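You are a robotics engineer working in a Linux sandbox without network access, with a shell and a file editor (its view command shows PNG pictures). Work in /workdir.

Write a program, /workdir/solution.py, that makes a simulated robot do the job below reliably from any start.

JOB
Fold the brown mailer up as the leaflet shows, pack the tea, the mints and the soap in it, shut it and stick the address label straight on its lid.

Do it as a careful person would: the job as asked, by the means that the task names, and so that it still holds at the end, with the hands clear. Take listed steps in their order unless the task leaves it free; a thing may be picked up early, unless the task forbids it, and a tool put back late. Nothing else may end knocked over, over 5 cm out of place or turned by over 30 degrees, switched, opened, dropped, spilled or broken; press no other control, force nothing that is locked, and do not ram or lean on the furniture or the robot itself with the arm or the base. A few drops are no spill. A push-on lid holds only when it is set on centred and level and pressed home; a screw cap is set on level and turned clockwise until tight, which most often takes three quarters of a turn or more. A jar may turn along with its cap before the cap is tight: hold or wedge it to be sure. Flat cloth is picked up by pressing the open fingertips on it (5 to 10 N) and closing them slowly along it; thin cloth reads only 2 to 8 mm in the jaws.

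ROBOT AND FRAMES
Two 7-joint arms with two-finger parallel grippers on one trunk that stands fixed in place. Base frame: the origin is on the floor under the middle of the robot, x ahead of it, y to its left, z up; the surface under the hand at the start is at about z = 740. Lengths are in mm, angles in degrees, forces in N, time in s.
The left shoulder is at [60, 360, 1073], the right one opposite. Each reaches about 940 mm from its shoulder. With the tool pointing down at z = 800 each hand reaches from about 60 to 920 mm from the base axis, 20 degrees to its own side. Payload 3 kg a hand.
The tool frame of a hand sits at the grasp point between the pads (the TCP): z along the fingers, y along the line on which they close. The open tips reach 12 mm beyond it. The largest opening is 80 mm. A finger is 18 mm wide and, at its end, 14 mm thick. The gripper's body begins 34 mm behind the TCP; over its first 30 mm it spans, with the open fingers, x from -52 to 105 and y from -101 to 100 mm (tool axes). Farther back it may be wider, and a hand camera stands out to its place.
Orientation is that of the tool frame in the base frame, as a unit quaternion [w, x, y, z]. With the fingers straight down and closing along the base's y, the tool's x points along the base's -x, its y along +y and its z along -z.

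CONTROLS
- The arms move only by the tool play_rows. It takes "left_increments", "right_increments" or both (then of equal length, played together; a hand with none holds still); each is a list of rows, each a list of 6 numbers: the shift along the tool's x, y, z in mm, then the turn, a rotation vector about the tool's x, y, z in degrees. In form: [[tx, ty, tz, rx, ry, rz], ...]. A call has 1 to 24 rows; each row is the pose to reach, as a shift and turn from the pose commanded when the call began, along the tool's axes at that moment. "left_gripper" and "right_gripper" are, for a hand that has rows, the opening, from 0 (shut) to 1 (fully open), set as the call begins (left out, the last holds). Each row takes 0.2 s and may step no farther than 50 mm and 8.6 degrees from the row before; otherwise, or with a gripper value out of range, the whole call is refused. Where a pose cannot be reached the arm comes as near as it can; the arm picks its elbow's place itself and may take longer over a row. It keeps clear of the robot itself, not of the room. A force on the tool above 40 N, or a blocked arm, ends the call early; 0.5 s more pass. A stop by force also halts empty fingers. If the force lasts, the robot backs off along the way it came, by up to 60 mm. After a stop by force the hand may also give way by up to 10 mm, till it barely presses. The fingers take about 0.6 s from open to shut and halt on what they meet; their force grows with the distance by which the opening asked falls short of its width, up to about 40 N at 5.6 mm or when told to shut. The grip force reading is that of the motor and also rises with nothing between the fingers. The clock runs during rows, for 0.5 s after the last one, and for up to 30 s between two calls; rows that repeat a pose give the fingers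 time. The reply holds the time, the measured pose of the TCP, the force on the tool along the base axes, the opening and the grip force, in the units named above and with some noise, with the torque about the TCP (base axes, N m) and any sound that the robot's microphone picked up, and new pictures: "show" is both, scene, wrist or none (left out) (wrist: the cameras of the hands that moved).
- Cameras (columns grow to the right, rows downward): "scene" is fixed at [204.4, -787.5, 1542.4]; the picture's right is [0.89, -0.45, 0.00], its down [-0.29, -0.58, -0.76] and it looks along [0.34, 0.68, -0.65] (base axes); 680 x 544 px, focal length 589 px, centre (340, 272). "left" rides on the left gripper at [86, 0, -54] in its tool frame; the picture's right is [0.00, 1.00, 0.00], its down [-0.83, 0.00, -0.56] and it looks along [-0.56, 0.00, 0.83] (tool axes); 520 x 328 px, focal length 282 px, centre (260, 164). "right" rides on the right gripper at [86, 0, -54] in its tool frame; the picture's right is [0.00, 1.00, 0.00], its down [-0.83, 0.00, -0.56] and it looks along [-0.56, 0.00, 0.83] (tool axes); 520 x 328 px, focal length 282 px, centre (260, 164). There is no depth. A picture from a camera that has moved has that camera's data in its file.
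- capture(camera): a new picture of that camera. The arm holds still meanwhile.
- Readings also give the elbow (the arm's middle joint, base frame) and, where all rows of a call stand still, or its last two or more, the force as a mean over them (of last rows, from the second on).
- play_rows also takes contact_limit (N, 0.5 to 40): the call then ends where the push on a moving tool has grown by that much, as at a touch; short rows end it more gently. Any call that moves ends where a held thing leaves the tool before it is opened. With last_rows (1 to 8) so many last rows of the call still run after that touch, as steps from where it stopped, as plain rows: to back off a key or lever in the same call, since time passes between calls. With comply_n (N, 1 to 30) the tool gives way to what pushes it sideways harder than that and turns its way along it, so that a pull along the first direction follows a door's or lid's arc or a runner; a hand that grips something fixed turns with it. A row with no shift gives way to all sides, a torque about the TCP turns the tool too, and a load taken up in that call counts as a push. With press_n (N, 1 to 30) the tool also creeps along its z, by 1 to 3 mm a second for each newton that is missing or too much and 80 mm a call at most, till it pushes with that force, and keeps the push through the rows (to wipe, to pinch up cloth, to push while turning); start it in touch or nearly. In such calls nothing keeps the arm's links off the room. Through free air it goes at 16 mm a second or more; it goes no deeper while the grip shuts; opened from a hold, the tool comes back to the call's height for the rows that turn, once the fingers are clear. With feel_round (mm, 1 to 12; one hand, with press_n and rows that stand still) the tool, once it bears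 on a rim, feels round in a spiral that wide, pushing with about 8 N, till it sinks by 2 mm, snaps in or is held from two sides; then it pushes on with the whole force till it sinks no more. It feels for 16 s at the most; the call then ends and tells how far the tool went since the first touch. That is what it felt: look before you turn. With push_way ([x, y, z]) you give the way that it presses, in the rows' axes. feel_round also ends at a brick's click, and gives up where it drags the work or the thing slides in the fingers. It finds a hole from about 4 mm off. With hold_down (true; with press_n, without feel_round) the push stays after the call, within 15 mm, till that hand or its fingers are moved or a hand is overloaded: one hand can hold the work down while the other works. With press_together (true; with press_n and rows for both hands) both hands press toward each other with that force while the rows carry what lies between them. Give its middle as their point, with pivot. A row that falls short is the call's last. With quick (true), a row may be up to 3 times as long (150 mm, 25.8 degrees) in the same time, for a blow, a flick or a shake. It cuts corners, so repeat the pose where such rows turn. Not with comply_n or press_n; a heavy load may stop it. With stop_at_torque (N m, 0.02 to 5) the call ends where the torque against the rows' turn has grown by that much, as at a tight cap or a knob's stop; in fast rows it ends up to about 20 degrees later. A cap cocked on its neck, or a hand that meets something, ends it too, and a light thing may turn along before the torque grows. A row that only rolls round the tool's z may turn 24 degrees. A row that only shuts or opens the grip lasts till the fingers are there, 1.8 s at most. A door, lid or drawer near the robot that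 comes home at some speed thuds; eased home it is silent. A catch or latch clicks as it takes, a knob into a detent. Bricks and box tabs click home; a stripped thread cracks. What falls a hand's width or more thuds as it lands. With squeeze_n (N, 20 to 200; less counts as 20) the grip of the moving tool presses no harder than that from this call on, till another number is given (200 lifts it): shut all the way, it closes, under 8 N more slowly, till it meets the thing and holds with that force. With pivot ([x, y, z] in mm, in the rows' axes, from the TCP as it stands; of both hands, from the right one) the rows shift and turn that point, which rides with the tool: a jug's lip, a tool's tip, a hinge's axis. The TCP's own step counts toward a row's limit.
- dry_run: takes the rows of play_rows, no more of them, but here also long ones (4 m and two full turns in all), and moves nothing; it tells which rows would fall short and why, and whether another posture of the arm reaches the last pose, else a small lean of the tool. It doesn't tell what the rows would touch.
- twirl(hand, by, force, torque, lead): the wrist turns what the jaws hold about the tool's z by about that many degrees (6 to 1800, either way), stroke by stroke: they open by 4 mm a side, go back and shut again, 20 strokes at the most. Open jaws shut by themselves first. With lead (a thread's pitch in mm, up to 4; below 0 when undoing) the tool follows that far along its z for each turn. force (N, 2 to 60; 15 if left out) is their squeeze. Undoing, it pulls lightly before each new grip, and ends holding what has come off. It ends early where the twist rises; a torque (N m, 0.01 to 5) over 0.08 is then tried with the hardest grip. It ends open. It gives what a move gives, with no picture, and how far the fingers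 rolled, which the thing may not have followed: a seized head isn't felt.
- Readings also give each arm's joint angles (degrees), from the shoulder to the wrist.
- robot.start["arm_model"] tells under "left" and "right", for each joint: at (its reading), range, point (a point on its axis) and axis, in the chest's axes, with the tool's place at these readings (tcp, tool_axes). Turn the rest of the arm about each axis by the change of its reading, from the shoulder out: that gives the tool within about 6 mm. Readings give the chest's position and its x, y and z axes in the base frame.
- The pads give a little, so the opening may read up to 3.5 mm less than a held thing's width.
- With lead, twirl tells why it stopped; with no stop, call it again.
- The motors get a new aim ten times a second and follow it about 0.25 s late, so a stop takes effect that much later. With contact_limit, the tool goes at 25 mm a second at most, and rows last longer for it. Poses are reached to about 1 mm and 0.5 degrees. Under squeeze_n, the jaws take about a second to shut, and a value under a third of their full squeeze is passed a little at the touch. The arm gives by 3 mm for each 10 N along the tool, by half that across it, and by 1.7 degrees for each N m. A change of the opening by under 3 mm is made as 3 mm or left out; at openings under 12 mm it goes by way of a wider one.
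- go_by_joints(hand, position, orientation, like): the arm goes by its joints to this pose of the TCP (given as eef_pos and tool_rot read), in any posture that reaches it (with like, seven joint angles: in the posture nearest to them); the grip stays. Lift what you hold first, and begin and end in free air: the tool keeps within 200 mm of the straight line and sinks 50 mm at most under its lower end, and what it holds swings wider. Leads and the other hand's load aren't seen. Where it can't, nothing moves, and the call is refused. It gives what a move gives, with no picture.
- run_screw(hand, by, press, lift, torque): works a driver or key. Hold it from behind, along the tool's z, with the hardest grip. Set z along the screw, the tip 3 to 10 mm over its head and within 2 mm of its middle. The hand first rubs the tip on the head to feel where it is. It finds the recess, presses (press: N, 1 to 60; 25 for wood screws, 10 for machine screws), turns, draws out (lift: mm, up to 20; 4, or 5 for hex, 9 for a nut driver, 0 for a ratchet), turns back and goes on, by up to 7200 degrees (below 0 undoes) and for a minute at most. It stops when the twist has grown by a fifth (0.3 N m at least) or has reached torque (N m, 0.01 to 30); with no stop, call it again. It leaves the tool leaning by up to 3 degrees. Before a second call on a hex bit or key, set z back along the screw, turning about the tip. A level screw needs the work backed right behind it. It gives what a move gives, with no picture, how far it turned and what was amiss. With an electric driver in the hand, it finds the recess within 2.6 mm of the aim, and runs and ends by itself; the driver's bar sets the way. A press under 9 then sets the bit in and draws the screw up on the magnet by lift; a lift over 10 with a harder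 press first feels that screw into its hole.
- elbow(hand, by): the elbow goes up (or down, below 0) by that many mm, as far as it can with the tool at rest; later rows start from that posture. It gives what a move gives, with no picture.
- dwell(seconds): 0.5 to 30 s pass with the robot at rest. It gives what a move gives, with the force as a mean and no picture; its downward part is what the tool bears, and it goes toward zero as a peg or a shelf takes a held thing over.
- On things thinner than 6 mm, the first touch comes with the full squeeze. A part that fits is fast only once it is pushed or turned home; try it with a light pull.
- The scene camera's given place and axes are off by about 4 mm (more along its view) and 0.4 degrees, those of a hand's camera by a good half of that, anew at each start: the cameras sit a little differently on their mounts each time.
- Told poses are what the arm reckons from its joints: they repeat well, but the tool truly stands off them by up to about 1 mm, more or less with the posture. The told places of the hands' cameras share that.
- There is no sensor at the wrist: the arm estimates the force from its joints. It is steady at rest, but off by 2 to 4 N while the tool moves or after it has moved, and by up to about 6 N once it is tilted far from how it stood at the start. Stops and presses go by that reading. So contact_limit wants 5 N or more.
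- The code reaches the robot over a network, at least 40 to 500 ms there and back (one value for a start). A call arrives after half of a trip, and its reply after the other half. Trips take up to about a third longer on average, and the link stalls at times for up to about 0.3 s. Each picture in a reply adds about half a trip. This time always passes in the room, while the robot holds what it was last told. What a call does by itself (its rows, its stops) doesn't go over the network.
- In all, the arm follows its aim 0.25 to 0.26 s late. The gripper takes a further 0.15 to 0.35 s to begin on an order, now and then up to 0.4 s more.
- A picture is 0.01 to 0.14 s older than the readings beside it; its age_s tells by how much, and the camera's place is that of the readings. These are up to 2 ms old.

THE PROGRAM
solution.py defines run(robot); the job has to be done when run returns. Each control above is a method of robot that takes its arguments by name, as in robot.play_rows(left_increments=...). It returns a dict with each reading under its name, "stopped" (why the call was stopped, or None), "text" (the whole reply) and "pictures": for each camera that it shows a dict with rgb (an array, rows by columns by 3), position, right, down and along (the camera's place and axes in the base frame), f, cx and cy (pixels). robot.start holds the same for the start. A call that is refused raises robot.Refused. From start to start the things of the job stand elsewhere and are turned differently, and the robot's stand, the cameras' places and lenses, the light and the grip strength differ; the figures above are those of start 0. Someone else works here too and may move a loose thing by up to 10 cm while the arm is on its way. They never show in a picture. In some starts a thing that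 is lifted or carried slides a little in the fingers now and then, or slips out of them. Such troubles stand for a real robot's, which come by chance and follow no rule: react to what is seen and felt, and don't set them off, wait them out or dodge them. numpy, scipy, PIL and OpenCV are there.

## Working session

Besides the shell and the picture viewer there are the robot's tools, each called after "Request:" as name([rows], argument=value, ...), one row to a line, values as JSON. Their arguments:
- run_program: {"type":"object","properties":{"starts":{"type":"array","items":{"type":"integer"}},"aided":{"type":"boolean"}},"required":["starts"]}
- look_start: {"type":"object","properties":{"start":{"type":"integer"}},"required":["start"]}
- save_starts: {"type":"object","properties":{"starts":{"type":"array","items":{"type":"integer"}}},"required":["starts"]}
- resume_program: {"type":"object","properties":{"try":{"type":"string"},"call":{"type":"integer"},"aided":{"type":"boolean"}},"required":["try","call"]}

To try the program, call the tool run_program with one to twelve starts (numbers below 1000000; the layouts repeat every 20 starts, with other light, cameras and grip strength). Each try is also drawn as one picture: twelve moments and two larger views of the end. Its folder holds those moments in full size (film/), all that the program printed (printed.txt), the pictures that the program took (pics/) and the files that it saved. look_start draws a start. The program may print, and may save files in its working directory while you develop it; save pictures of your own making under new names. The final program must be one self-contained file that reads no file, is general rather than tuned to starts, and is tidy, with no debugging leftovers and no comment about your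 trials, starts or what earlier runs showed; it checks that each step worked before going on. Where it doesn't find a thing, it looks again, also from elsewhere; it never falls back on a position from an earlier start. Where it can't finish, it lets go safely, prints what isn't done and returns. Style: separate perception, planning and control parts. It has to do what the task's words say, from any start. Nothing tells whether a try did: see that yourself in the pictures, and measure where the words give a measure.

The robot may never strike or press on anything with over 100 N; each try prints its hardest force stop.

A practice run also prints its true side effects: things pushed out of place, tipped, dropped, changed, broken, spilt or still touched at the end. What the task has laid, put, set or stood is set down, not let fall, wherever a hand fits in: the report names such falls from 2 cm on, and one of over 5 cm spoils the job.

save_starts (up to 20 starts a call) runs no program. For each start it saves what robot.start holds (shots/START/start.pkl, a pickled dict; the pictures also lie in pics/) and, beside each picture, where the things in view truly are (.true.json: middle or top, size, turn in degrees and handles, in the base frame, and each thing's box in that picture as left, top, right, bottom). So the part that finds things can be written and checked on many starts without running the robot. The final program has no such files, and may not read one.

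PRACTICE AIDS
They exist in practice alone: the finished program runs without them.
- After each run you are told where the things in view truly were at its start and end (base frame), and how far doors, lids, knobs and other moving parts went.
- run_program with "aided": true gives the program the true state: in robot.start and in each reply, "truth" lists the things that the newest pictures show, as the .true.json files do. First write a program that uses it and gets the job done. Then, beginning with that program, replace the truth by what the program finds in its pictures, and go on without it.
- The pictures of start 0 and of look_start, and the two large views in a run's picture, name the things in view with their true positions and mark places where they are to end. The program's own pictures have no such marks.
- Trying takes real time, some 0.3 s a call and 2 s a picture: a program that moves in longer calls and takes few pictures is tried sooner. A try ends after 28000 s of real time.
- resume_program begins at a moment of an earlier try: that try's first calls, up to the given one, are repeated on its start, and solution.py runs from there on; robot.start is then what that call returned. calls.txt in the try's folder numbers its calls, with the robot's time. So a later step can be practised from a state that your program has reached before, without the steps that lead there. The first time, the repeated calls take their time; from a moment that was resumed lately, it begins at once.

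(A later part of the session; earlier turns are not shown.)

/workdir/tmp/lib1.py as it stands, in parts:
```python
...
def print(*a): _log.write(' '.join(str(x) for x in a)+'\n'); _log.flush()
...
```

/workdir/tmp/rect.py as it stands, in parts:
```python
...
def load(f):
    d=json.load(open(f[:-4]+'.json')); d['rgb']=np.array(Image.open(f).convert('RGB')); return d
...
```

```bash
cd /workdir && ./mont 063_start8 '' 4 0.8 3:12 && cp tmp/a.png tmp/b.png && ./mont 063_start2 '' 4 0.8 3:12; cat tmp/lib1.py
```

```text
import numpy as np, math
from scipy.spatial.transform import Rotation as Rot
RESUME=None
def q2R(q): return Rot.from_quat([q[1],q[2],q[3],q[0]]).as_matrix()
def unit(v): v=np.asarray(v,float); return v/np.linalg.norm(v)
def Rz(d): return Rot.from_euler('z',d,degrees=True).as_matrix()
def Rx(d): return Rot.from_euler('x',d,degrees=True).as_matrix()
def Ry(d): return Rot.from_euler('y',d,degrees=True).as_matrix()
DOWN=np.array([[-1,0,0],[0,1,0],[0,0,-1.]])
def V(*a): return np.array(a,float)
def interp(a,poses,step=45,astep=8):
    out=[]; p0,R0=a
    for p,R in poses:
        p=np.asarray(p,float); R=R0 if R is None else R
        rv=Rot.from_matrix(R0.T@R).as_rotvec()
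        n=max(1,math.ceil(np.linalg.norm(p-p0)/step),math.ceil(np.degrees(np.linalg.norm(rv))/astep))
        out+=[(p0+(p-p0)*i/n,R0@Rot.from_rotvec(rv*i/n).as_matrix()) for i in range(1,n+1)]
        p0,R0=p,R
    return out
class Bot:
    def __init__(s,robot):
        s.r=robot; s.last=robot.start; s.cmd={}; s.T={}; s.n=RESUME[0] if RESUME else 0
        for h in('left','right'):
            if RESUME: s.cmd[h]=tuple(np.array(x) for x in RESUME[1][h])
            else: s.sync(h)
        s.take(robot.start)
    def note(s):
        s.n+=1
        with open('state.txt','a') as o: o.write(repr((s.n,{h:[x.round(6).tolist() for x in s.cmd[h]] for h in s.cmd},{h:list(s.last[h+'_joint angles']) for h in s.cmd}))+'\n')
    def call(s,name,**kw):
        s.last=getattr(s.r,name)(**kw)
        if name!='dwell': s.sync(kw['hand'])
        s.note(); return s.last
    def meas(s,h): return (np.array(s.last[h+'_eef_pos'],float),q2R(s.last[h+'_tool_rot']))
    def sync(s,h): s.cmd[h]=s.meas(h)
    def take(s,r):
        t=r.get('truth') or []
        t=t['things'] if isinstance(t,dict) else t
        for x in t: s.T[x['name'].replace('brown mailer ','')]=x
        return t
    def look(s,*cams,tag=''):
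        seen={}
        for c in cams or ['scene']:
            r=s.r.capture(camera=c); s.note()
            for x in s.take(r): seen[x['name'].replace('brown mailer ','')]=x
        m=seen.get('brown mailer')
        print('  LOOK',s.n,tag,(m['centre'],m['yaw'],m['tilt']) if m else '',{''.join(w[0] for w in k.split()) if k!='lid' else k:v['now'] for k,v in sorted(seen.items()) if "now" in v and abs(v["now"])>0.15})
    def play(s,paths,grip=None,step=45,astep=8,verbose=False,**kw):
        P={h:interp(s.cmd[h],p,step,astep) for h,p in paths.items()}
        n=max(len(p) for p in P.values())
        for h in P: P[h]+=[P[h][-1]]*(n-len(P[h]))
        for i in range(0,n,24):
            a={}
            for h in P:
                p0,R0=s.cmd[h]
                a[h+'_increments']=[[float(v) for v in list(R0.T@(p-p0))+list(Rot.from_matrix(R0.T@R).as_rotvec(degrees=True))] for p,R in P[h][i:i+24]]
                if grip and h in grip and i==0: a[h+'_gripper']=grip[h]/80
            s.last=s.r.play_rows(**a,**kw)
            for h in P: s.cmd[h]=P[h][i:i+24][-1]
            s.note()
            extra=[l for l in s.last['text'].split('\n') if not l.startswith(('time','left_','right_','chest','left joints','right joints','stops so far'))]
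            if extra: print('   TXT',extra)
            if s.last['stopped'] and 'held thing' in s.last['text']:
                for h in P: s.sync(h)
                return s.play({h:P[h][i:][-1:] if n-i<=4 else P[h][i+int(np.argmin([np.linalg.norm(x[0]-s.cmd[h][0]) for x in P[h][i:i+24]])):] for h in P},step=step,astep=astep,**kw)
            if 'out of reach' in s.last['text'] or (s.last['stopped'] and 'contact_limit' not in kw):
                for h in P: s.rep(h)
                raise RuntimeError('short')
            if s.last['stopped']:
                for h in P: s.sync(h)
                break
        if verbose:
            for h in P: s.rep(h)
        return s.last
    def rep(s,h,tag=''):
        p,R=s.meas(h); c,Rc=s.cmd[h]
        print(f"  {tag} #{s.n} {h} p={p} err={np.round(p-c,1)} rerr={np.round(Rot.from_matrix(R@Rc.T).as_rotvec(degrees=True),1)} F={s.last[h+'_wrist_force']} w={s.last[h+'_grip_width']} g={s.last[h+'_grip_force']}")
    def move(s,h,p,R=None,grip=None,**kw):
        return s.play({h:[(p,R)]},grip=None if grip is None else {h:grip},**kw)
    def rel(s,h,d,**kw): return s.move(h,s.cmd[h][0]+d,**kw)
    def grip(s,h,w,n=3,**kw): return s.play({h:[s.cmd[h]]*n},grip={h:w},**kw)
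def about(pose,c,Rm):
    p,R=pose; return (c+Rm@(p-c),Rm@R)
def cs(a): return math.cos(math.radians(a)),math.sin(math.radians(a))
class Fr:
    def __init__(s,b):
        m=b.T['brown mailer']; s.c=V(m['centre'][0],m['centre'][1],740); s.R=Rz(m['yaw'])
    def p(s,x,y,z): return s.c+s.R@V(x,y,z)
    def o(s,az,lean=0,roll=0):
        """camera side toward blank azimuth az; lean>0: tip toward the camera side; roll>0: tip toward tool +y"""
        return s.R@Rz(az+180)@Ry(lean)@Rx(roll)@DOWN
def zs(b): return {''.join(w[0] for w in k.split()):v['centre'][2] for k,v in b.T.items() if 'now' in v and v['centre'][2]>742}
def padpose(f,tip,az,push,w=80,roll=2.5,lean=0):
    """pose with the tip corner of the trailing pad at blank point tip; push = blank direction in which that pad faces"""
    R=f.o(az,lean); d=f.R@V(*push,0); sg=-1 if R[:,1]@d>0 else 1
    R=R@Rx(roll*sg)
    return f.p(*tip)-R@V(0,sg*w/2,12.2),R
_log=open('log.txt','w')
def print(*a): _log.write(' '.join(str(x) for x in a)+'\n'); _log.flush()
def hold(b,f,h,x,y,R,depth=8,w=80):
    b.move(h,f.p(x,y,110),R,grip=w); b.move(h,f.p(x,y,30)); b.move(h,f.p(x,y,18))
    b.move(h,f.p(x,y,15.2-depth),step=1.2,verbose=True)
def ang(b,k): return b.T[k]['now']
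def frame(x,y,yaw): f=Fr.__new__(Fr); f.c=V(x,y,740); f.R=Rz(yaw); return f
def plane(f,h,ps,az=None):
    """closing along blank y, fingers along a panel at angle ps from the front"""
    return padpose(f,(0,0,0),(180 if h=='left' else 0) if az is None else az,(0,1),roll=90-ps)[1]
def drag(b,f,g,h='right'):
    az=0 if h=='right' else 180
    hold(b,f,h,0,20,f.o(az),depth=3)
    b.move(h,g.p(0,20,12.2),g.o(az),step=6,astep=2,verbose=True); b.rel(h,V(0,0,60))
def fe(f,x,a,r,roll,w=80,ov=0): c,s=cs(a); return padpose(f,(x,61.5-r*c-1.5*s,r*s+1.5-1.5*c-ov),180,(0,1),roll=roll,w=w)
def press_back(b,f,x):
    b.move('right',f.p(x,90,30)); b.move('right',f.p(x,90,19)); b.move('right',f.p(x,86,10),step=1.2,verbose=True)
def pass1(b,f):
    e=lambda a,r,roll:fe(f,-25,a,r,roll,ov=-0.6)
    p,R=e(0,195,2.5); RH=f.o(-90,35)
    b.play({'right':[(f.p(-15,90,80),RH)]},grip={'right':80})
    press_back(b,f,-15)
    goj(b,'left',p+V(0,100,130),R,[-16,27,61,139,-47,35,-7]); b.play({'left':[(p+V(0,0,60),R)]},grip={'left':80})
    b.move('left',p+V(0,0,20)); b.move('left',p+V(0,0,4))
    b.move('left',e(0,191,2.5)[0]-V(0,0,0.7),step=1,verbose=True)
    b.move('left',e(0,180.5,2.5)[0]-V(0,0,0.7),step=1,verbose=True)
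    ro=lambda a:min(2.5+a,15)
    b.play({'left':[e(a,180.5,ro(a)) for a in (0,.5,1,2,3,4,5.5,7,8.5,10,*range(12,41,2))]},verbose=True); b.look(tag='40')
    b.play({'left':[e(a,np.interp(a,[14,22,40],[196,184,180.5]),ro(a)) for a in np.arange(38,13,-2)]},verbose=True); b.look(tag='free')
def swing(f,x,be,lead=0,dz=0,r=53):
    c,s=cs(be); C,S=cs(be+lead); return (f.p(x,61.5-123*c-r*C,1.5+123*s+r*S+dz),plane(f,'left',be+lead))
def R2q(R): x,y,z,w=Rot.from_matrix(R).as_quat(); return [float(w),float(x),float(y),float(z)]
def goj(b,h,p,R,like):
    b.call('go_by_joints',hand=h,position=[float(v) for v in p],orientation=R2q(R),like=[float(v) for v in like]); b.cmd[h]=b.meas(h)
def rotax(ax,d): return Rot.from_rotvec(np.array(ax,float)*d,degrees=True).as_matrix()
def rectp(x0,x1,y0,y1): return [(x0,y0),(x1,y0),(x1,y1),(x0,y1)]
PAN={'base':(None,None,None,rectp(-103,103,-61.5,61.5)),
 'fw':('base',(0,-61.5),(-1,0),rectp(-101,101,-126.7,-61.5)),'bw':('base',(0,61.5),(1,0),rectp(-101,101,61.5,126.6)),
 'lid':('bw',(0,126.6),(1,0),rectp(-93,93,126.6,246)),'tf':('lid',(0,246.1),(1,0),[(-87.3,246),(87.3,246),(87.3,285),(82,298),(68,304),(-68,304),(-82,298),(-87.3,285)])}
for k,sg in(('r',1),('l',-1)):
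    m=lambda P,sy=1:[(sg*x,sy*y) for x,y in P]; ax=(0,-sg)
    ear=[(101,65),(154,65),(157.5,68.5),(157.5,109),(133,123),(101,125)]
    PAN[k+'fe']=('fw',(sg*99.9,0),ax,m(ear,-1)); PAN[k+'be']=('bw',(sg*99.9,0),ax,m(ear))
    PAN[k+'ow']=('base',(sg*103.2,0),ax,m(rectp(103.2,168.3,-63,63))); PAN[k+'wt']=(k+'ow',(sg*168.3,0),ax,m(rectp(168.3,175,-59.3,59.3)))
    PAN[k+'iw']=(k+'wt',(sg*175,0),ax,m([(175,-59),(238.3,-56.3),(238.3,56.3),(175,59)]))
    PAN[k+'lw']=('lid',(sg*92,0),ax,m([(93,129.5),(100,129.5),(112,135),(125,146),(137,161),(148,179),(148,220),(93,239)]))
def panel(f,k,A):
    par,piv,ax,_=PAN[k]
    if par is None: return f.p(0,0,1.5),f.R
    p,R=panel(f,par,A); Q=rotax((*ax,0),A.get(k,0)); v=V(*piv,0); return p+R@(v-Q@v),R@Q
def fingerpts(w):
    z=np.arange(12.2,-34,-1.);o=np.interp(-z,[5,22],[14.2,26]);i=np.interp(-z,[5,5.1,22],[0,8,12]);x=np.interp(-z,[5,22],[8.8,10.5])
    return np.vstack([np.c_[a*x,s*(w/2+y),z] for a in(-1,1) for s in(-1,1) for y in(o,i)])
def touch(f,k,A,xy,R,w=0,ref=(0,0,12.2),side=-1,press=0):
    """pose whose point ref lies over xy of panel k and whose fingers just touch its outer (side=-1) face"""
    import cv2
    o,Q=panel(f,k,A); P=(fingerpts(w)-ref)@R.T@Q+V(*xy,0); poly=np.array(PAN[k][3],np.float32)
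    ins=np.array([cv2.pointPolygonTest(poly,(float(a),float(c)),False)>=0 for a,c,_ in P])
    d=1.5-press-(side*P[ins,2]).min()
    return o+Q@V(*xy,side*d)-R@V(*ref),R
def tuck(f,h,x,th,dz=0,r=230): c,s=cs(th); return (f.p(x,61.5+r*c,1.5+r*s+dz),plane(f,h,180-th))
def tab(T,t): T=np.array(T,float); return [float(np.interp(t,T[:,0],T[:,j])) for j in range(1,T.shape[1])]
BE=[(-8,5,-33,5,47,85),(20,0,-34,0,45,83),(45,-35,-33,-6,45,80),(90,-72,-16,6,47,74),(130,-75,-11,0,47,72),(162,-90,-21,0,44,72)]
def backear(f,ph,w=80):
    az,lean,roll,v,th=tab(BE,ph); u=min(45,61.5-(v-33)*.571-12)
    return touch(f,'rbe',{'bw':th,'rbe':ph},(100+v,61.5+u),f.o(az,lean,roll),w,ref=(0,-w/2-3,12.2)),th
def se(f,a,r,roll,w=80,ov=0,y=0): c,s=cs(a); return padpose(f,(103.2+r*c+1.5*s,y,r*s+1.5-1.5*c-ov),-90,(-1,0),roll=roll,w=w)
OTHER={'left':'right','right':'left'}
def turnto(b,h,p,R,grip=None):
    """travel with the wrist turning the way that stays inside its range"""
    p0,R0=b.cmd[h]; yaw=lambda R:math.degrees(math.atan2(-R[1,0],-R[0,0])); lo=-250 if h=='left' else -110
    a,c=[(yaw(x)-lo)%360+lo for x in(R0,R)]; n=max(1,int(abs(c-a)//60)+1)
    b.play({h:[(p0+(p-p0)*i/n,Rz(a+(c-a)*i/n)@DOWN) for i in range(1,n)]+[(p,R)]},grip=None if grip is None else {h:grip})
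def park(b,h):
    p=b.cmd[h][0]; b.move(h,V(p[0],p[1],max(p[2],900))); b.move(h,V(430,300 if h=='left' else -300,960))
def ep(f,sg,x0,yc,az,a,r,roll,ov=0,w=80):
    c,s=cs(a); return padpose(f,(sg*(x0+r*c+1.5*s),yc,r*s+1.5-1.5*c-ov),az,(-sg,0),roll=roll,w=w)
def foldflat(b,f,sg,x0,L,yc,az,hold_xy,pre=2.0,top=176,tag=''):
    w='right' if sg>0 else 'left'; h=OTHER[w]; e=lambda *a,**k:ep(f,sg,x0,yc,az,*a,**k)
    RH=f.o(-az,-20); turnto(b,h,f.p(*hold_xy,160),RH,80); b.move(h,f.p(*hold_xy,30)); b.move(h,f.p(*hold_xy,20)); b.move(h,f.p(*hold_xy,10),step=1.5,verbose=True)
    p,R=e(0,L+7,2.5); turnto(b,w,p+V(0,0,170),R,80); b.play({w:[(p+V(0,0,20),R),(p+V(0,0,5),R)]})
    b.play({w:[(p+V(0,0,-.3),R),(e(0,L-pre,2.5)[0]+V(0,0,-.3),R)]},step=1,verbose=True)
    b.play({w:[e(a,L-pre,2.5+a,ov=-.3) for a in (0,1,2,4,6,8,10,*range(13,41,3))]},verbose=True); b.look(tag=tag+' 40')
    b.play({w:[e(a,np.interp(a,[14,22,40],[L+10,L+3,L-pre]),max(a,25)) for a in np.arange(37,12,-3)]}); b.look(tag=tag+' free')
    b.play({w:[e(3,L+10,25),e(3,L-5,25)]},step=5,verbose=True)
    b.play({w:[e(a,np.interp(a,[3,40,70],[L-5,L-8,L-13]),np.interp(a,[50,100],[25,3])) for a in list(range(7,top-3,6))+[top]]},verbose=True); b.look(tag=tag+' top')
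    b.play({w:[e(a,L-13,3) for a in range(top-10,69,-10)]}); b.rel(w,V(0,0,100)); b.look(tag=tag+' rest')
    park(b,w); park(b,h)
vec=V; cos_sin=cs; rot_z=Rz; Rotation=Rot; TABLE=740; HANDS=('left','right'); spaced=interp
#ARM
def ready(b,paths):
    m,q=choose_postures(paths,{h:np.array(b.last[h+'_joint angles']) for h in HANDS}); print('   merit',round(m,1),{h:q[h].round().tolist() for h in paths} if q else None)
    return q
HOME=[20,0,10,130,0,55,-10]
def home(b,h):
    p=b.cmd[h][0]; b.move(h,V(p[0],p[1],max(p[2],930))); goj(b,h,V(450,380 if h=='left' else -380,1020),DOWN,HOME)
def foldflat(b,f,sg,x0,L,yc,az,hold_xy,pre=2.0,top=176,tag='',hl=-20):
    w='right' if sg>0 else 'left'; h=OTHER[w]; e=lambda *a,**k:ep(f,sg,x0,yc,az,*a,**k)
    RH=f.o(-az,hl); H=lambda z:touch(f,'base',{},hold_xy,RH,80,side=1,press=-z); p,R=e(0,L+7,2.5)
    P1=[e(a,L-pre,2.5+a,ov=-.3) for a in (0,1,2,4,6,8,10,*range(13,41,3))]
    P2=[e(a,np.interp(a,[3,40,70],[L-5,L-8,L-13]),np.interp(a,[50,100],[25,3])) for a in list(range(7,top-3,6))+[top]]
    q=ready(b,{h:[H(170),H(0)],w:[(p+V(0,0,190),R)]+P1+P2})
    goj(b,h,*H(170),q[h]); b.play({h:[H(20),H(4)]},grip={h:80}); b.play({h:[H(-7)]},step=1.5,verbose=True)
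    goj(b,w,p+V(0,0,190),R,q[w]); b.play({w:[(p+V(0,0,20),R),(p+V(0,0,5),R)]},grip={w:80})
    b.play({w:[(p+V(0,0,-.3),R),(e(0,L-pre,2.5)[0]+V(0,0,-.3),R)]},step=1,verbose=True)
    b.play({w:P1},verbose=True); b.look(tag=tag+' 40')
    b.play({w:[e(a,np.interp(a,[14,22,40],[L+10,L+3,L-pre]),max(a,25)) for a in np.arange(37,12,-3)]}); b.look(tag=tag+' free')
    b.play({w:[e(3,L+10,25),e(3,L-5,25)]},step=5,verbose=True)
    b.play({w:P2},verbose=True); b.look(tag=tag+' top')
    b.play({w:[e(a,L-13,3) for a in range(top-10,69,-10)]}); b.rel(w,V(0,0,100)); b.look(tag=tag+' rest')
    home(b,w); home(b,h)
def holdon(b,h,pose,F=15):
    p,R=pose; b.play({h:[(p+V(0,0,20),R),(p+V(0,0,3),R)]},grip={h:80}); b.play({h:[(p-V(0,0,3),R)]},step=1.5)
    b.play({h:[b.cmd[h]]*8},press_n=F,hold_down=True,push_way=[float(v) for v in R.T@V(0,0,-1)]); b.sync(h)
def stat(b,f,w):
    p,R=b.meas(w); return 'err %s F %s'%((f.R.T@(p-b.cmd[w][0])).round(1).tolist(),(f.R.T@b.last[w+'_wrist_force']).round(1).tolist())
def peek(b,w,key): b.take(b.r.capture(camera=w)); b.note(); return b.T.get(key,{'now':999})['now']
def opF(b,f,sg,x0,L,yc,az,key,hxy,pre=3.5,top=176,hl=-25,F=25,on='base'):
    w='right' if sg>0 else 'left'; h=OTHER[w]; e=lambda *a,**k:ep(f,sg,x0,yc,az,*a,**k); err=lambda:f.R.T@(b.meas(w)[0]-b.cmd[w][0])
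    RH=f.o(-az,hl); H=lambda z:touch(f,'base',{},(0,0),RH,80,side=1,press=-z); H0=H; H=lambda z:(H0(z)[0]+f.R@V(*hxy,0),RH); p,R=e(0,L+6,2.5)
    ro=lambda a:np.interp(a,[10,45,60,110],[2.5,30,30,3]); E=lambda a,r,dz=0:e(a,r,ro(a),ov=-.5-dz)
    q=ready(b,{h:[H(170),H(0)],w:[(p+V(0,0,190),R),(p,R)]+[E(a,L-min(a/6,10)) for a in range(0,177,8)]})
    goj(b,h,*H(170),q[h]); holdon(b,h,H(0),F)
    goj(b,w,p+V(0,0,190),R,q[w])
    for k in range(4):
        b.play({w:[(p+V(0,0,20),R),(p+V(0,0,4),R)]},grip={w:80})
        b.move(w,p-V(0,0,2),step=1.5); dz=err()[2]-2-.3; print(key,'table',round(dz,1),stat(b,f,w))
        b.play({w:[(p+V(0,0,dz),R),(e(0,L-2,2.5)[0]+V(0,0,dz),R)]},step=1.5); print('  ',stat(b,f,w))
        r=L-2+sg*err()[0]-pre; r=min(max(r,L-8),L+2); b.move(w,e(0,r,2.5)[0]+V(0,0,dz),step=1.5); print('  r',round(r,1),stat(b,f,w))
        b.play({w:[E(a,r,dz) for a in [0,1,2,4,6,8,10,*range(13,56,3)]]}); s=stat(b,f,w); now=peek(b,w,key); print('  ',b.n,'=>',now,s)
        b.play({w:[e(55,L+9,30),e(40,L+9,30),e(25,L+9,28),e(8,L+9,25)]})
        if now>40 or not b.last['time']: break
    else: raise RuntimeError('slip')
    print('   rest',peek(b,w,key))
    b.play({w:[e(7.5,L+1,25),e(7.5,L-4,25)]+[e(a,np.interp(a,[8,45],[L-5,L-10]),np.interp(a,[8,30,55,110],[25,35,35,3])) for a in [11,16,22,*range(30,top-3,8),top]]}); print('  ',stat(b,f,w))
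    b.play({w:[e(a,L-10,3) for a in range(top-12,69,-12)]})
    b.rel(w,V(0,0,100)); b.look(tag='rest'); home(b,w); home(b,h)
def earpin(f,sg,be,ps,lean,off=(0,0),u=43,v=46):
    c,s=cs(be); C,S=cs(be+ps); R=f.o(-90,lean)
    return f.p(sg*99.9,61.5-123*c-u*C+v*S+off[0],1.5+123*s+u*S+v*C+off[1])-R@V(0,0,3.6),R
def earang(f,pose,u=43,v=46):
    p,R=pose; _,y,z=f.R.T@(p+R@V(0,0,3.6)-f.c)-V(0,61.5,1.5); l=math.hypot(u,v); D=math.hypot(y,z)
    k=math.degrees(math.acos(np.clip((D*D-123**2-l*l)/(2*123*l),-1,1)))
    return round(math.degrees(math.atan2(z,-y)-math.atan2(l*cs(k)[1],123+l*cs(k)[0])),1),round(k-math.degrees(math.atan2(v,u)),1)
def roofpose(f,h,X=0,be=88,ps=88,dz=0,w=36,d=26.5):
    R=f.R@Rx(180-be-ps)@f.R.T@f.o(0 if h=='right' else 180); c,s=cs(be); C,S=cs(be+ps)
    return f.p(X,61.5-123*c-d*C-1.5*S,1.5+123*s+d*S-1.5*C+dz)-R@V(0,0,12.2),R
def wk(f,sg,o,d,z,lean,w,yaw=0):
    """pose with the middle of the inner finger's tip face at (o,d,z); o outward from the side crease"""
    R=f.R@Rz(sg*yaw)@f.R.T@f.o(-90,lean); t=1 if R[:,1]@f.R@V(-sg,0,0)>0 else -1
    return f.p(sg*(103.2+o),61.5+d,z)-R@V(0,t*(w/2+7.1),12.2),R
def up(P,z): return (P[0]+V(0,0,z),P[1])
def back(P,d): return (P[0]-P[1][:,2]*d,P[1])
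def sidepath(f,sg,w=45,lean=66,be=88):
    def A(a,z=96,l=0,rho=116):
        c,s=cs(a); off=1.5+8.8*c+7.1*s; return wk(f,sg,rho*c+off*s,rho*s-off*c-z*cs(be)[0],z,l,w)
    def B(be_,r):
        c,s=cs(be_); off=1.5+7.1*c+3.7*s; return wk(f,sg,-2*s-r*s+off*c,65+5*s+r*c+off*s-2,62,lean,w)
    start=wk(f,sg,116,-26,96,0,w)
    swing=[A(a) for a in range(0,81,8)]+[A(84,l=10),A(86,l=30),A(88,l=50),A(89,90,lean),A(90,62,lean)]
    roll=[B(x,np.interp(x,[0,90],[52,47])) for x in range(0,91,9)]
    push=[wk(f,sg,-(w-3)-7.1,d,62,lean,w) for d in(66,60,54,48,42,39)]
    return start,swing,roll,push
def press(b,h,F,poses=None,**kw):
    R=b.cmd[h][1]; b.play({h:poses or [b.cmd[h]]*8},press_n=F,hold_down=True,push_way=[float(v) for v in R.T@V(0,0,-1)],**kw); b.sync(h)
def lock(b,f,sg):
    w='right' if sg>0 else 'left'; h=OTHER[w]
    for k in range(3):
        b.play({w:[strad(f,sg,13,-14)]},grip={w:0},astep=2,step=3); t=b.last['text']; print(b.n,b.last[w+'_grip_width'],b.last[w+'_grip_force'],stat(b,f,w),'|',stat(b,f,h))
        b.play({w:[strad(f,sg,10,0),strad(f,sg,11,9)]},grip={w:0},astep=2,step=3); print(b.n,b.last[w+'_grip_width'],b.last[w+'_grip_force'],stat(b,f,w),'|',stat(b,f,h))
        if 'click' in t+b.last['text'] or not b.last['time']: break
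    b.grip(w,30); b.play({w:[back(b.cmd[w],70)]},step=20); b.look(tag='released')
def side(b,f,sg,q=None):
    w='right' if sg>0 else 'left'; h=OTHER[w]; start,sw,ro,pu=sidepath(f,sg)
    q=q or ready(b,{w:[up(start,90),start]+sw+ro+pu})
    goj(b,w,*up(start,90),q[w]); b.play({w:[up(start,30),start]},grip={w:45})
    b.play({w:sw+ro+pu},step=20); print(b.n,stat(b,f,w),'|',stat(b,f,h)); b.look()
    for W,y in((33,0),(23,4),(0,6)):
        b.play({w:[strad(f,sg,max(W,17),y,o=2)]},step=3,astep=3); b.grip(w,W,n=3); print(b.n,W,b.last[w+'_grip_width'],b.last[w+'_grip_force'],stat(b,f,w),'|',stat(b,f,h))
    lock(b,f,sg)
def wingpath(f,sg,yc=195,L=56,lift=20):
    e=lambda *a,**k:ep(f,sg,92,yc,90,*a,**k)
    p1=[e(7.5,L+12,25),e(7.5,L-4,25)]+[up(e(a,np.interp(a,[8,45],[L-5,L-10]),30),np.interp(a,[8,25],[lift*.4,lift+6])) for a in range(8,61,6)]
    out=[up(e(56,L+14,30),lift+6),up(e(35,L+14,30),lift),e(8,L+14,25)]
    p2=[e(7.5,L-4,25)]+[e(a,np.interp(a,[8,45,120,176],[L-5,L-10,L-10,L-5]),np.interp(a,[8,30,55,110],[25,35,35,18]),ov=np.interp(a,[150,176],[0,-3])) for a in [11,16,22,*range(30,173,8),176]]
    return p1,out,p2,[e(a,L-10,18) for a in range(160,69,-15)]
def wing(b,f,sg,q=None):
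    w='right' if sg>0 else 'left'; h=OTHER[w]; p1,out,p2,p3=wingpath(f,sg); H=b.cmd[h]
    q=q or ready(b,{w:[up(p1[0],170)]+p1+p2})
    goj(b,w,*up(p1[0],170),q[w])
    T=lambda a:about(H,f.p(0,60,0),f.R@Rx(a)@f.R.T)
    press(b,h,20,[T(a) for a in range(1,10)]); print(b.n,'tilt',stat(b,f,h)); b.look()
    b.play({w:[up(p1[0],20),p1[0]]},grip={w:80}); b.play({w:p1},step=8); print(b.n,stat(b,f,w),'|',stat(b,f,h)); b.look()
    b.play({w:out},step=20); press(b,h,24,[T(a) for a in range(8,-1,-1)]); b.look(tag='flat')
    b.play({w:p2},step=12); print(b.n,stat(b,f,w),'|',stat(b,f,h)); b.look()
    b.play({w:p3}); b.rel(w,V(0,0,130)); b.look(tag='rest')
def roofon(b,f,h,X,q):
    H=roofpose(f,h,X); goj(b,h,*up(H,90),q); b.play({h:[up(H,20),up(H,5)]},grip={h:36}); b.play({h:[up(H,-3)]},step=1.5)
def strad(f,sg,w,yaw=0,d=39,z=62,lean=66,o=1.5):
    """pose with the outer pad's tip edge on the outer wall"""
    R=f.R@Rz(sg*yaw)@f.R.T@f.o(-90,lean); t=1 if R[:,1]@f.R@V(sg,0,0)>0 else -1
    return f.p(sg*(103.2+o+17*max(0,cs(yaw)[1])),61.5+d,z)-R@V(0,t*w/2,12.2),R
def short(b,cam,*keys):
    b.T={k:v for k,v in b.T.items() if 'now' not in v}; b.take(b.r.capture(camera=cam)); b.note(); m=b.T.get('brown mailer',{})
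    return [b.T.get(k,{}).get('now') for k in keys],m.get('centre'),m.get('yaw')
def ridge(f,X,d=12):
    R=f.o(-90,-20); return f.p(X,61.5+d,126.3)-R@V(8.8,0,12.2),R
def ridgeon(b,f,h,X,q):
    H=ridge(f,X); goj(b,h,*up(H,90),q); b.play({h:[up(H,20),up(H,5)]},grip={h:80}); b.play({h:[up(H,-3)]},step=1.5); press(b,h,22)
def tilt(u,a,az): return u.R@Rx(a)@u.R.T@u.o(az)
def chain(la,ph,r,off=0):
    c,s=cs(la); C,S=cs(la+ph); return V(61.5-119.5*s-r*S+off*C,66.6+119.5*c+r*C+off*S)
def tuckpin(u,az,la,ph,dz=0,r=50): y,z=chain(la,ph,r); return u.p(0,y,z+dz),tilt(u,la+ph,az)
def fingerat(u,az,yz,a,w,front=1):
    R=tilt(u,a,az); t=front*(1 if R[:,1]@u.R@V(0,-cs(a)[0],-cs(a)[1])>0 else -1); return u.p(0,*yz)-R@V(0,t*w/2,12.2),R
def template(u,az,la,ph,w=56,r=41,gap=2.5,press=0):
    C=chain(la,ph,r,1.5-press); c,s=cs(la); n=V(c,s); dist=1.5+gap-(C-V(61.5,66.6))@n; k=math.degrees(math.asin(np.clip(dist/w,-1,1)))
    return fingerat(u,az,C,max(la-90+k,0),w)
def upright(b,f,u,w='left'):
    sg=-1 if w=='left' else 1; G=strad(f,sg,9.7,0,d=48,z=95); G=(G[0],G[1]); c=f.p(0,61.5,1.5)
    def at(a,s,z):
        p,R=about(G,c,f.R@Rx(a)@f.R.T); Q=Rot.from_rotvec(Rot.from_matrix(u.R@f.R.T).as_rotvec()*s).as_matrix(); return c+Q@(p-c)+(u.p(0,61.5,1.5)-c)*s+V(0,0,z),Q@R
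    P=[at(0,0,15)]+[at(a,a/90,25) for a in range(10,91,10)]+[at(90,1,6)]
    q=ready(b,{w:[up(back(G,45),110),back(G,45),G]+P}); goj(b,w,*up(back(G,45),110),q[w]); b.play({w:[back(G,45),G]},grip={w:36},step=25); b.grip(w,0,verbose=True)
    b.play({w:P},step=30); b.play({w:[at(90,1,-2)]},step=2,verbose=True); b.grip(w,36); b.play({w:[back(b.cmd[w],60)]},step=30); b.look(tag='upright')
def prefold(b,u,w,az):
    P=lambda *a:tuckpin(u,az,*a); P1=[P(min(4,x/5),x,-min(3,x/3)) for x in range(0,89,4)]; P2=[P(l,np.interp(l,[4,46],[88,44]),-3) for l in range(7,47,3)]; P3=[P(l,44,np.interp(l,[22,46],[0,-3])) for l in range(42,21,-4)]
    q=ready(b,{w:[up(P1[0],70)]+P1+P2}); goj(b,w,*up(P1[0],70),q[w]); b.play({w:[up(P1[0],40),P1[0]]},grip={w:40},step=15); b.grip(w,0,verbose=True)
    for X in(P1,P2,P3): b.play({w:X}); print(b.n,stat(b,u,w)); b.look()
    b.grip(w,40); b.play({w:[back(b.cmd[w],45)]}); b.look(tag='prefolded')
SH=[(22,43),(26,55),(31,67),(37,79),(43,90),(50,100),(56,108),(60,112),(63,112),(66,111)]
def shut(b,u,w,az):
    P=[template(u,az,*x) for x in SH]; end=P[-1]
    t=1 if end[1][:,1]@u.R[:,1]>0 else -1; rear=(u.R.T@(end[0]+end[1]@V(0,t*28,12.2)-u.c))[1:]; r2=np.linalg.norm(rear-V(61.5,66.6)); a0=math.degrees(math.asin(end[1][:,2]@u.R[:,1])); print('r2',r2,a0)
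    on=lambda la,r,a,pr=0:fingerat(u,az,V(61.5,66.6)+r*V(-cs(la)[1],cs(la)[0])+(1.5-pr)*V(*cs(la)),a,56,-1)
    P2=[on(67,r2,a0,2),on(69,r2+3,a0-10,3),on(71,r2+6,0,4),on(75,r2+12,-5,5),on(80,r2+20,-5,5),on(85,r2+28,-5,5),on(90,r2+32,-5,5)]
    q=ready(b,{w:[back(P[0],70)]+P+P2}); goj(b,w,*back(P[0],70),q[w]); b.play({w:[back(P[0],25)]},grip={w:56})
    for X in(P[:5],P[5:8],P[8:],P2[:3],P2[3:]): b.play({w:X},step=5,astep=3); print(b.n,stat(b,u,w)); b.look()
    b.rel(w,V(0,0,70),step=10); b.look(tag='shut')
def backstop(u,gap=0):
    R=u.o(90,-45); return u.p(0,63+gap,52)-R@V(-8.8,0,12.2),R
def backstop_on(b,u,q=None):
    B=backstop(u,15); q=q or ready(b,{'right':[up(backstop(u,40),120),B]})
    goj(b,'right',*up(backstop(u,40),120),q['right']); b.play({'right':[B]},grip={'right':80},step=30); b.play({'right':[backstop(u,0)]},step=4)
def backstop(u,gap=0):
    R=u.o(-90,72); return u.p(0,63+gap,60)-R@V(8.8,0,12.2),R

def prefold(b,u,w,az):
    P=lambda *a:tuckpin(u,az,*a); P1=[P(min(6,x/5),x,-min(3,x/3)) for x in range(0,93,4)]; P2=[P(l,np.interp(l,[6,46],[92,50]),-3) for l in range(10,47,3)]; P3=[P(l,46,np.interp(l,[22,46],[0,-3])) for l in range(42,21,-4)]
    q=ready(b,{w:[up(P1[0],70)]+P1+P2}); goj(b,w,*up(P1[0],70),q[w]); b.play({w:[up(P1[0],40),P1[0]]},grip={w:40},step=15); b.grip(w,0,verbose=True)
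    for X in(P1,P2,P3): b.play({w:X}); print(b.n,stat(b,u,w),'|',stat(b,u,OTHER[w])); b.look()
    b.grip(w,40); b.play({w:[back(b.cmd[w],45)]}); b.look(tag='prefolded')
def labpose(L,y,z,t,x=0,az=180):
    """hand pointing along +y of frame L, t degrees down; the middle between the pad tips at (x,y,z)"""
    R=L.R@Rx(90-t)@L.R.T@L.o(az); return L.p(x,y,z)-R@V(0,0,12.2),R
def lab(b): t=b.T.get('address label'); return t and (t['centre'],t['yaw'],t['tilt'],t['size'],t['foot_top_z'])
```

View /workdir/tmp/b.png

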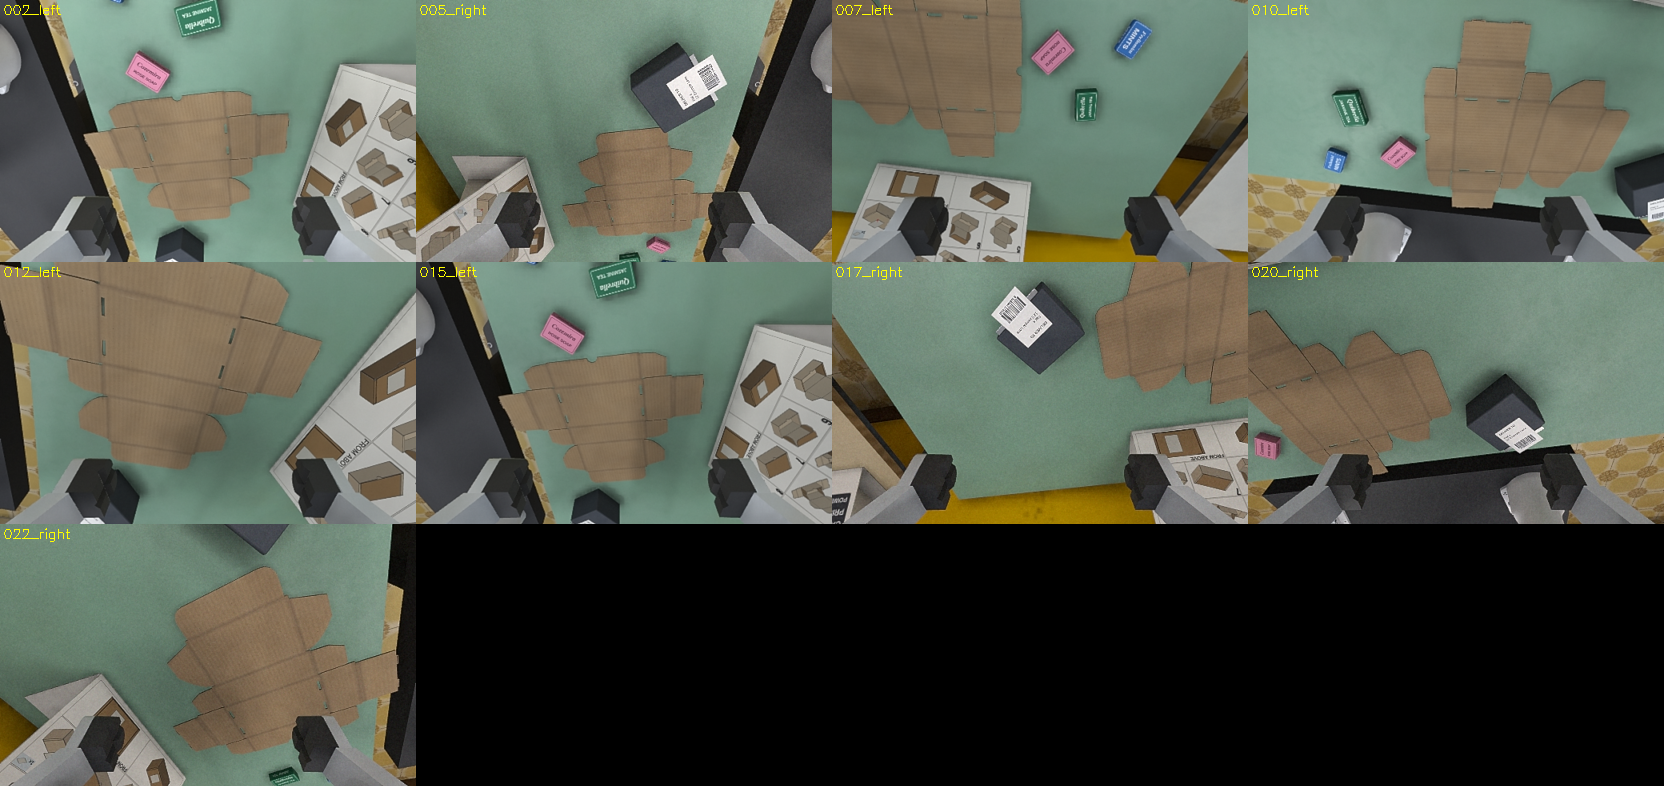

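View /workdir/tmp/a.png

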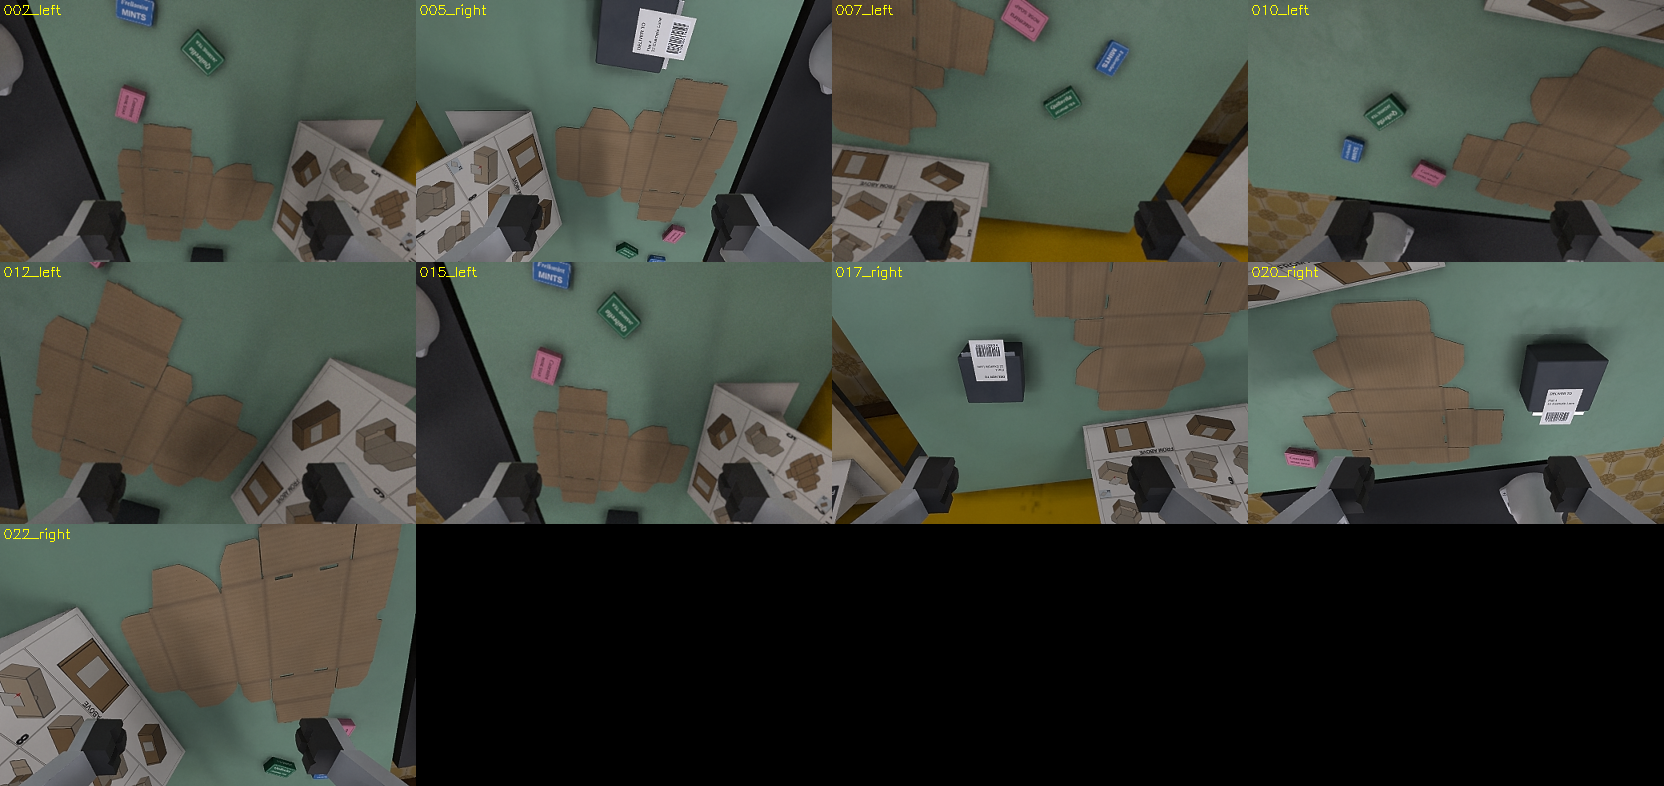

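```bash
cd /workdir && cat tmp/truth.py; cat tmp/t1.py | head -50; python -c "
import pickle
f=open('runs/063_start8/caps.pkl','rb')
x=pickle.load(f); print(x[0],x[1],x[2]); 
for t in x[3]: print(t)
" | cut -c1-420 | head -40; cat runs/063_start8/calls.txt | head -8
```

```text
import json,pickle,numpy as np
def truth(s):
    T={}
    for c in ['scene','left','right']:
        for t in json.load(open(f'/workdir/shots/{s}/pics/000_{c}.true.json'))['things']:
            T[t['name']]=t
    return T
if __name__=='__main__':
  names=set()
  for s in range(20):
    T=truth(s); names|=set(T)
    st=pickle.load(open(f'/workdir/shots/{s}/start.pkl','rb'))
    m=T['brown mailer']
    fw=T.get('brown mailer front wall')
    ang=None
    if fw: d=np.array(fw['centre'])-m['centre']; ang=round(np.degrees(np.arctan2(d[1],d[0])))
    print(s,'M',m['centre'],m['size'],m['yaw'],'frontdir',ang,'chest',st['chest position'],np.round(st['pictures']['scene']['position']))
    print('     ',*[(n[:5],T[n]['centre'],T[n]['size'],T[n]['yaw']) for n in ['tea','mints','soap','address label'] if n in T])
  print(names)
import sys,time; sys.path+=['/workdir']
from solution import *
rng=np.random.default_rng(0)
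Q=rng.uniform(JOINT_LOW,JOINT_HIGH,(300,7)); G=np.array([tool_pose('right',q) for q in Q])
t=time.time(); i,J=postures_at(G,20); print(time.time()-t,len(i)/300)
E=np.array([abs(tool_pose('right',j)-G[k]).max() for k,j in zip(i,J)]); print(E.max(),np.median(E))
print(tool_pose('left',vec(9.4,-4.7,5.3,134.6,0.6,50.1,14.3)).round(2))
J=np.tile(J,(10,1)); I=np.tile(i,10); t=time.time(); followed(J,G[I]); print((time.time()-t)/len(J)*1e6,'us')
t=time.time(); arm_balls('left',J); print((time.time()-t)/len(J)*1e6,'us')
2 left {'position': array([ 488.6,  468.4, 1181.8]), 'right': array([ 1.    ,  0.0032, -0.0025]), 'down': array([ 0.0041, -0.8269,  0.5623]), 'along': array([-4.000e-04, -5.623e-01, -8.269e-01]), 'f': 282.2, 'cx': 260.0, 'cy': 164.0, 'age_s': 0.099}
{'name': 'brown mailer', 'centre': [438.0, 134.0, 741.0], 'size': [206.0, 123.0, 3.0], 'yaw': -173.0, 'tilt': 0, 'foot_top_z': [740.0, 743.0]}
{'name': 'tea', 'centre': [473.0, 412.0, 750.0], 'size': [72.0, 46.0, 21.0], 'yaw': -166.0, 'tilt': 0, 'foot_top_z': [740.0, 761.0]}
{'name': 'brown mailer inside', 'top': [439.0, 130.0, 743.0], 'size': [162.0, 96.0], 'yaw': -173.0}
{'name': 'mints', 'centre': [323.0, 460.0, 749.0], 'size': [62.0, 42.0, 18.0], 'yaw': -17.0, 'tilt': 0, 'foot_top_z': [740.0, 758.0]}
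{'name': 'soap', 'centre': [373.0, 314.0, 750.0], 'size': [70.0, 48.0, 21.0], 'yaw': -35.0, 'tilt': 0, 'foot_top_z': [740.0, 761.0]}
{'name': 'address label', 'centre': [363.0, -315.0, 815.0], 'size': [62.0, 85.0, 0.0], 'yaw': -54.0, 'tilt': 0, 'foot_top_z': [814.0, 816.0]}
{'name': 'leaflet', 'centre': [840.0, 119.0, 873.0], 'size': [420.0, 193.0, 265.0], 'yaw': -90.0, 'tilt': 0, 'foot_top_z': [740.0, 1005.0]}
{'name': 'brown mailer left back ear', 'centre': [576.0, 57.0, 741.0], 'handles': [[598.0, 64.0, 741.0]], 'moves': 'turns', 'axis': [0.12, -0.99, 0.0], 'pivot': [549.0, 52.0, 741.0], 'now': 0.0, 'shut_open': [90.0, 0.0]}
{'name': 'brown mailer left lid wing', 'centre': [577.0, -38.0, 741.0], 'handles': [[602.0, -48.0, 741.0]], 'moves': 'turns', 'axis': [0.12, -0.99, 0.0], 'pivot': [552.0, -38.0, 741.0], 'now': 0.0, 'shut_open': [90.0, 0.0]}
{'name': 'brown mailer left inner wall', 'centre': [644.0, 159.0, 741.0], 'handles': [[668.0, 162.0, 741.0]], 'moves': 'turns', 'axis': [0.12, -0.99, 0.0], 'pivot': [612.0, 155.0, 741.0], 'now': 0.0, 'shut_open': [90.0, 0.0]}
{'name': 'brown mailer left wall top', 'centre': [609.0, 155.0, 741.0], 'moves': 'turns', 'axis': [0.12, -0.99, 0.0], 'pivot': [605.0, 154.0, 741.0], 'now': 0.0, 'shut_open': [90.0, 0.0]}
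{'name': 'brown mailer left outer wall', 'centre': [573.0, 150.0, 741.0], 'moves': 'turns', 'axis': [0.12, -0.99, 0.0], 'pivot': [541.0, 146.0, 741.0], 'now': 0.0, 'shut_open': [90.0, 0.0]}
{'name': 'brown mailer back wall', 'centre': [450.0, 40.0, 741.0], 'moves': 'turns', 'axis': [-0.99, -0.12, 0.0], 'pivot': [446.0, 73.0, 741.0], 'now': -0.0, 'shut_open': [90.0, 0.0]}
{'name': 'brown mailer lid', 'centre': [461.0, -51.0, 741.0], 'moves': 'turns', 'axis': [-0.99, -0.12, 0.0], 'pivot': [454.0, 8.0, 741.0], 'now': -0.0, 'shut_open': [90.0, 0.0]}
{'name': 'brown mailer left front ear', 'centre': [553.0, 241.0, 741.0], 'handles': [[576.0, 240.0, 741.0]], 'moves': 'turns', 'axis': [0.12, -0.99, 0.0], 'pivot': [526.0, 240.0, 741.0], 'now': -0.0, 'shut_open': [90.0, 0.0]}
{'name': 'brown mailer tuck flap', 'centre': [472.0, -139.0, 741.0], 'handles': [[475.0, -160.0, 741.0]], 'moves': 'turns', 'axis': [-0.99, -0.12, 0.0], 'pivot': [469.0, -111.0, 741.0], 'now': -0.0, 'shut_open': [90.0, 0.0]}
1 3.1 s go_by_joints
2 3.4 s capture
3 7.6 s go_by_joints
4 7.8 s capture
5 11.8 s go_by_joints
6 12.1 s capture
7 17.5 s go_by_joints
8 17.8 s capture
```

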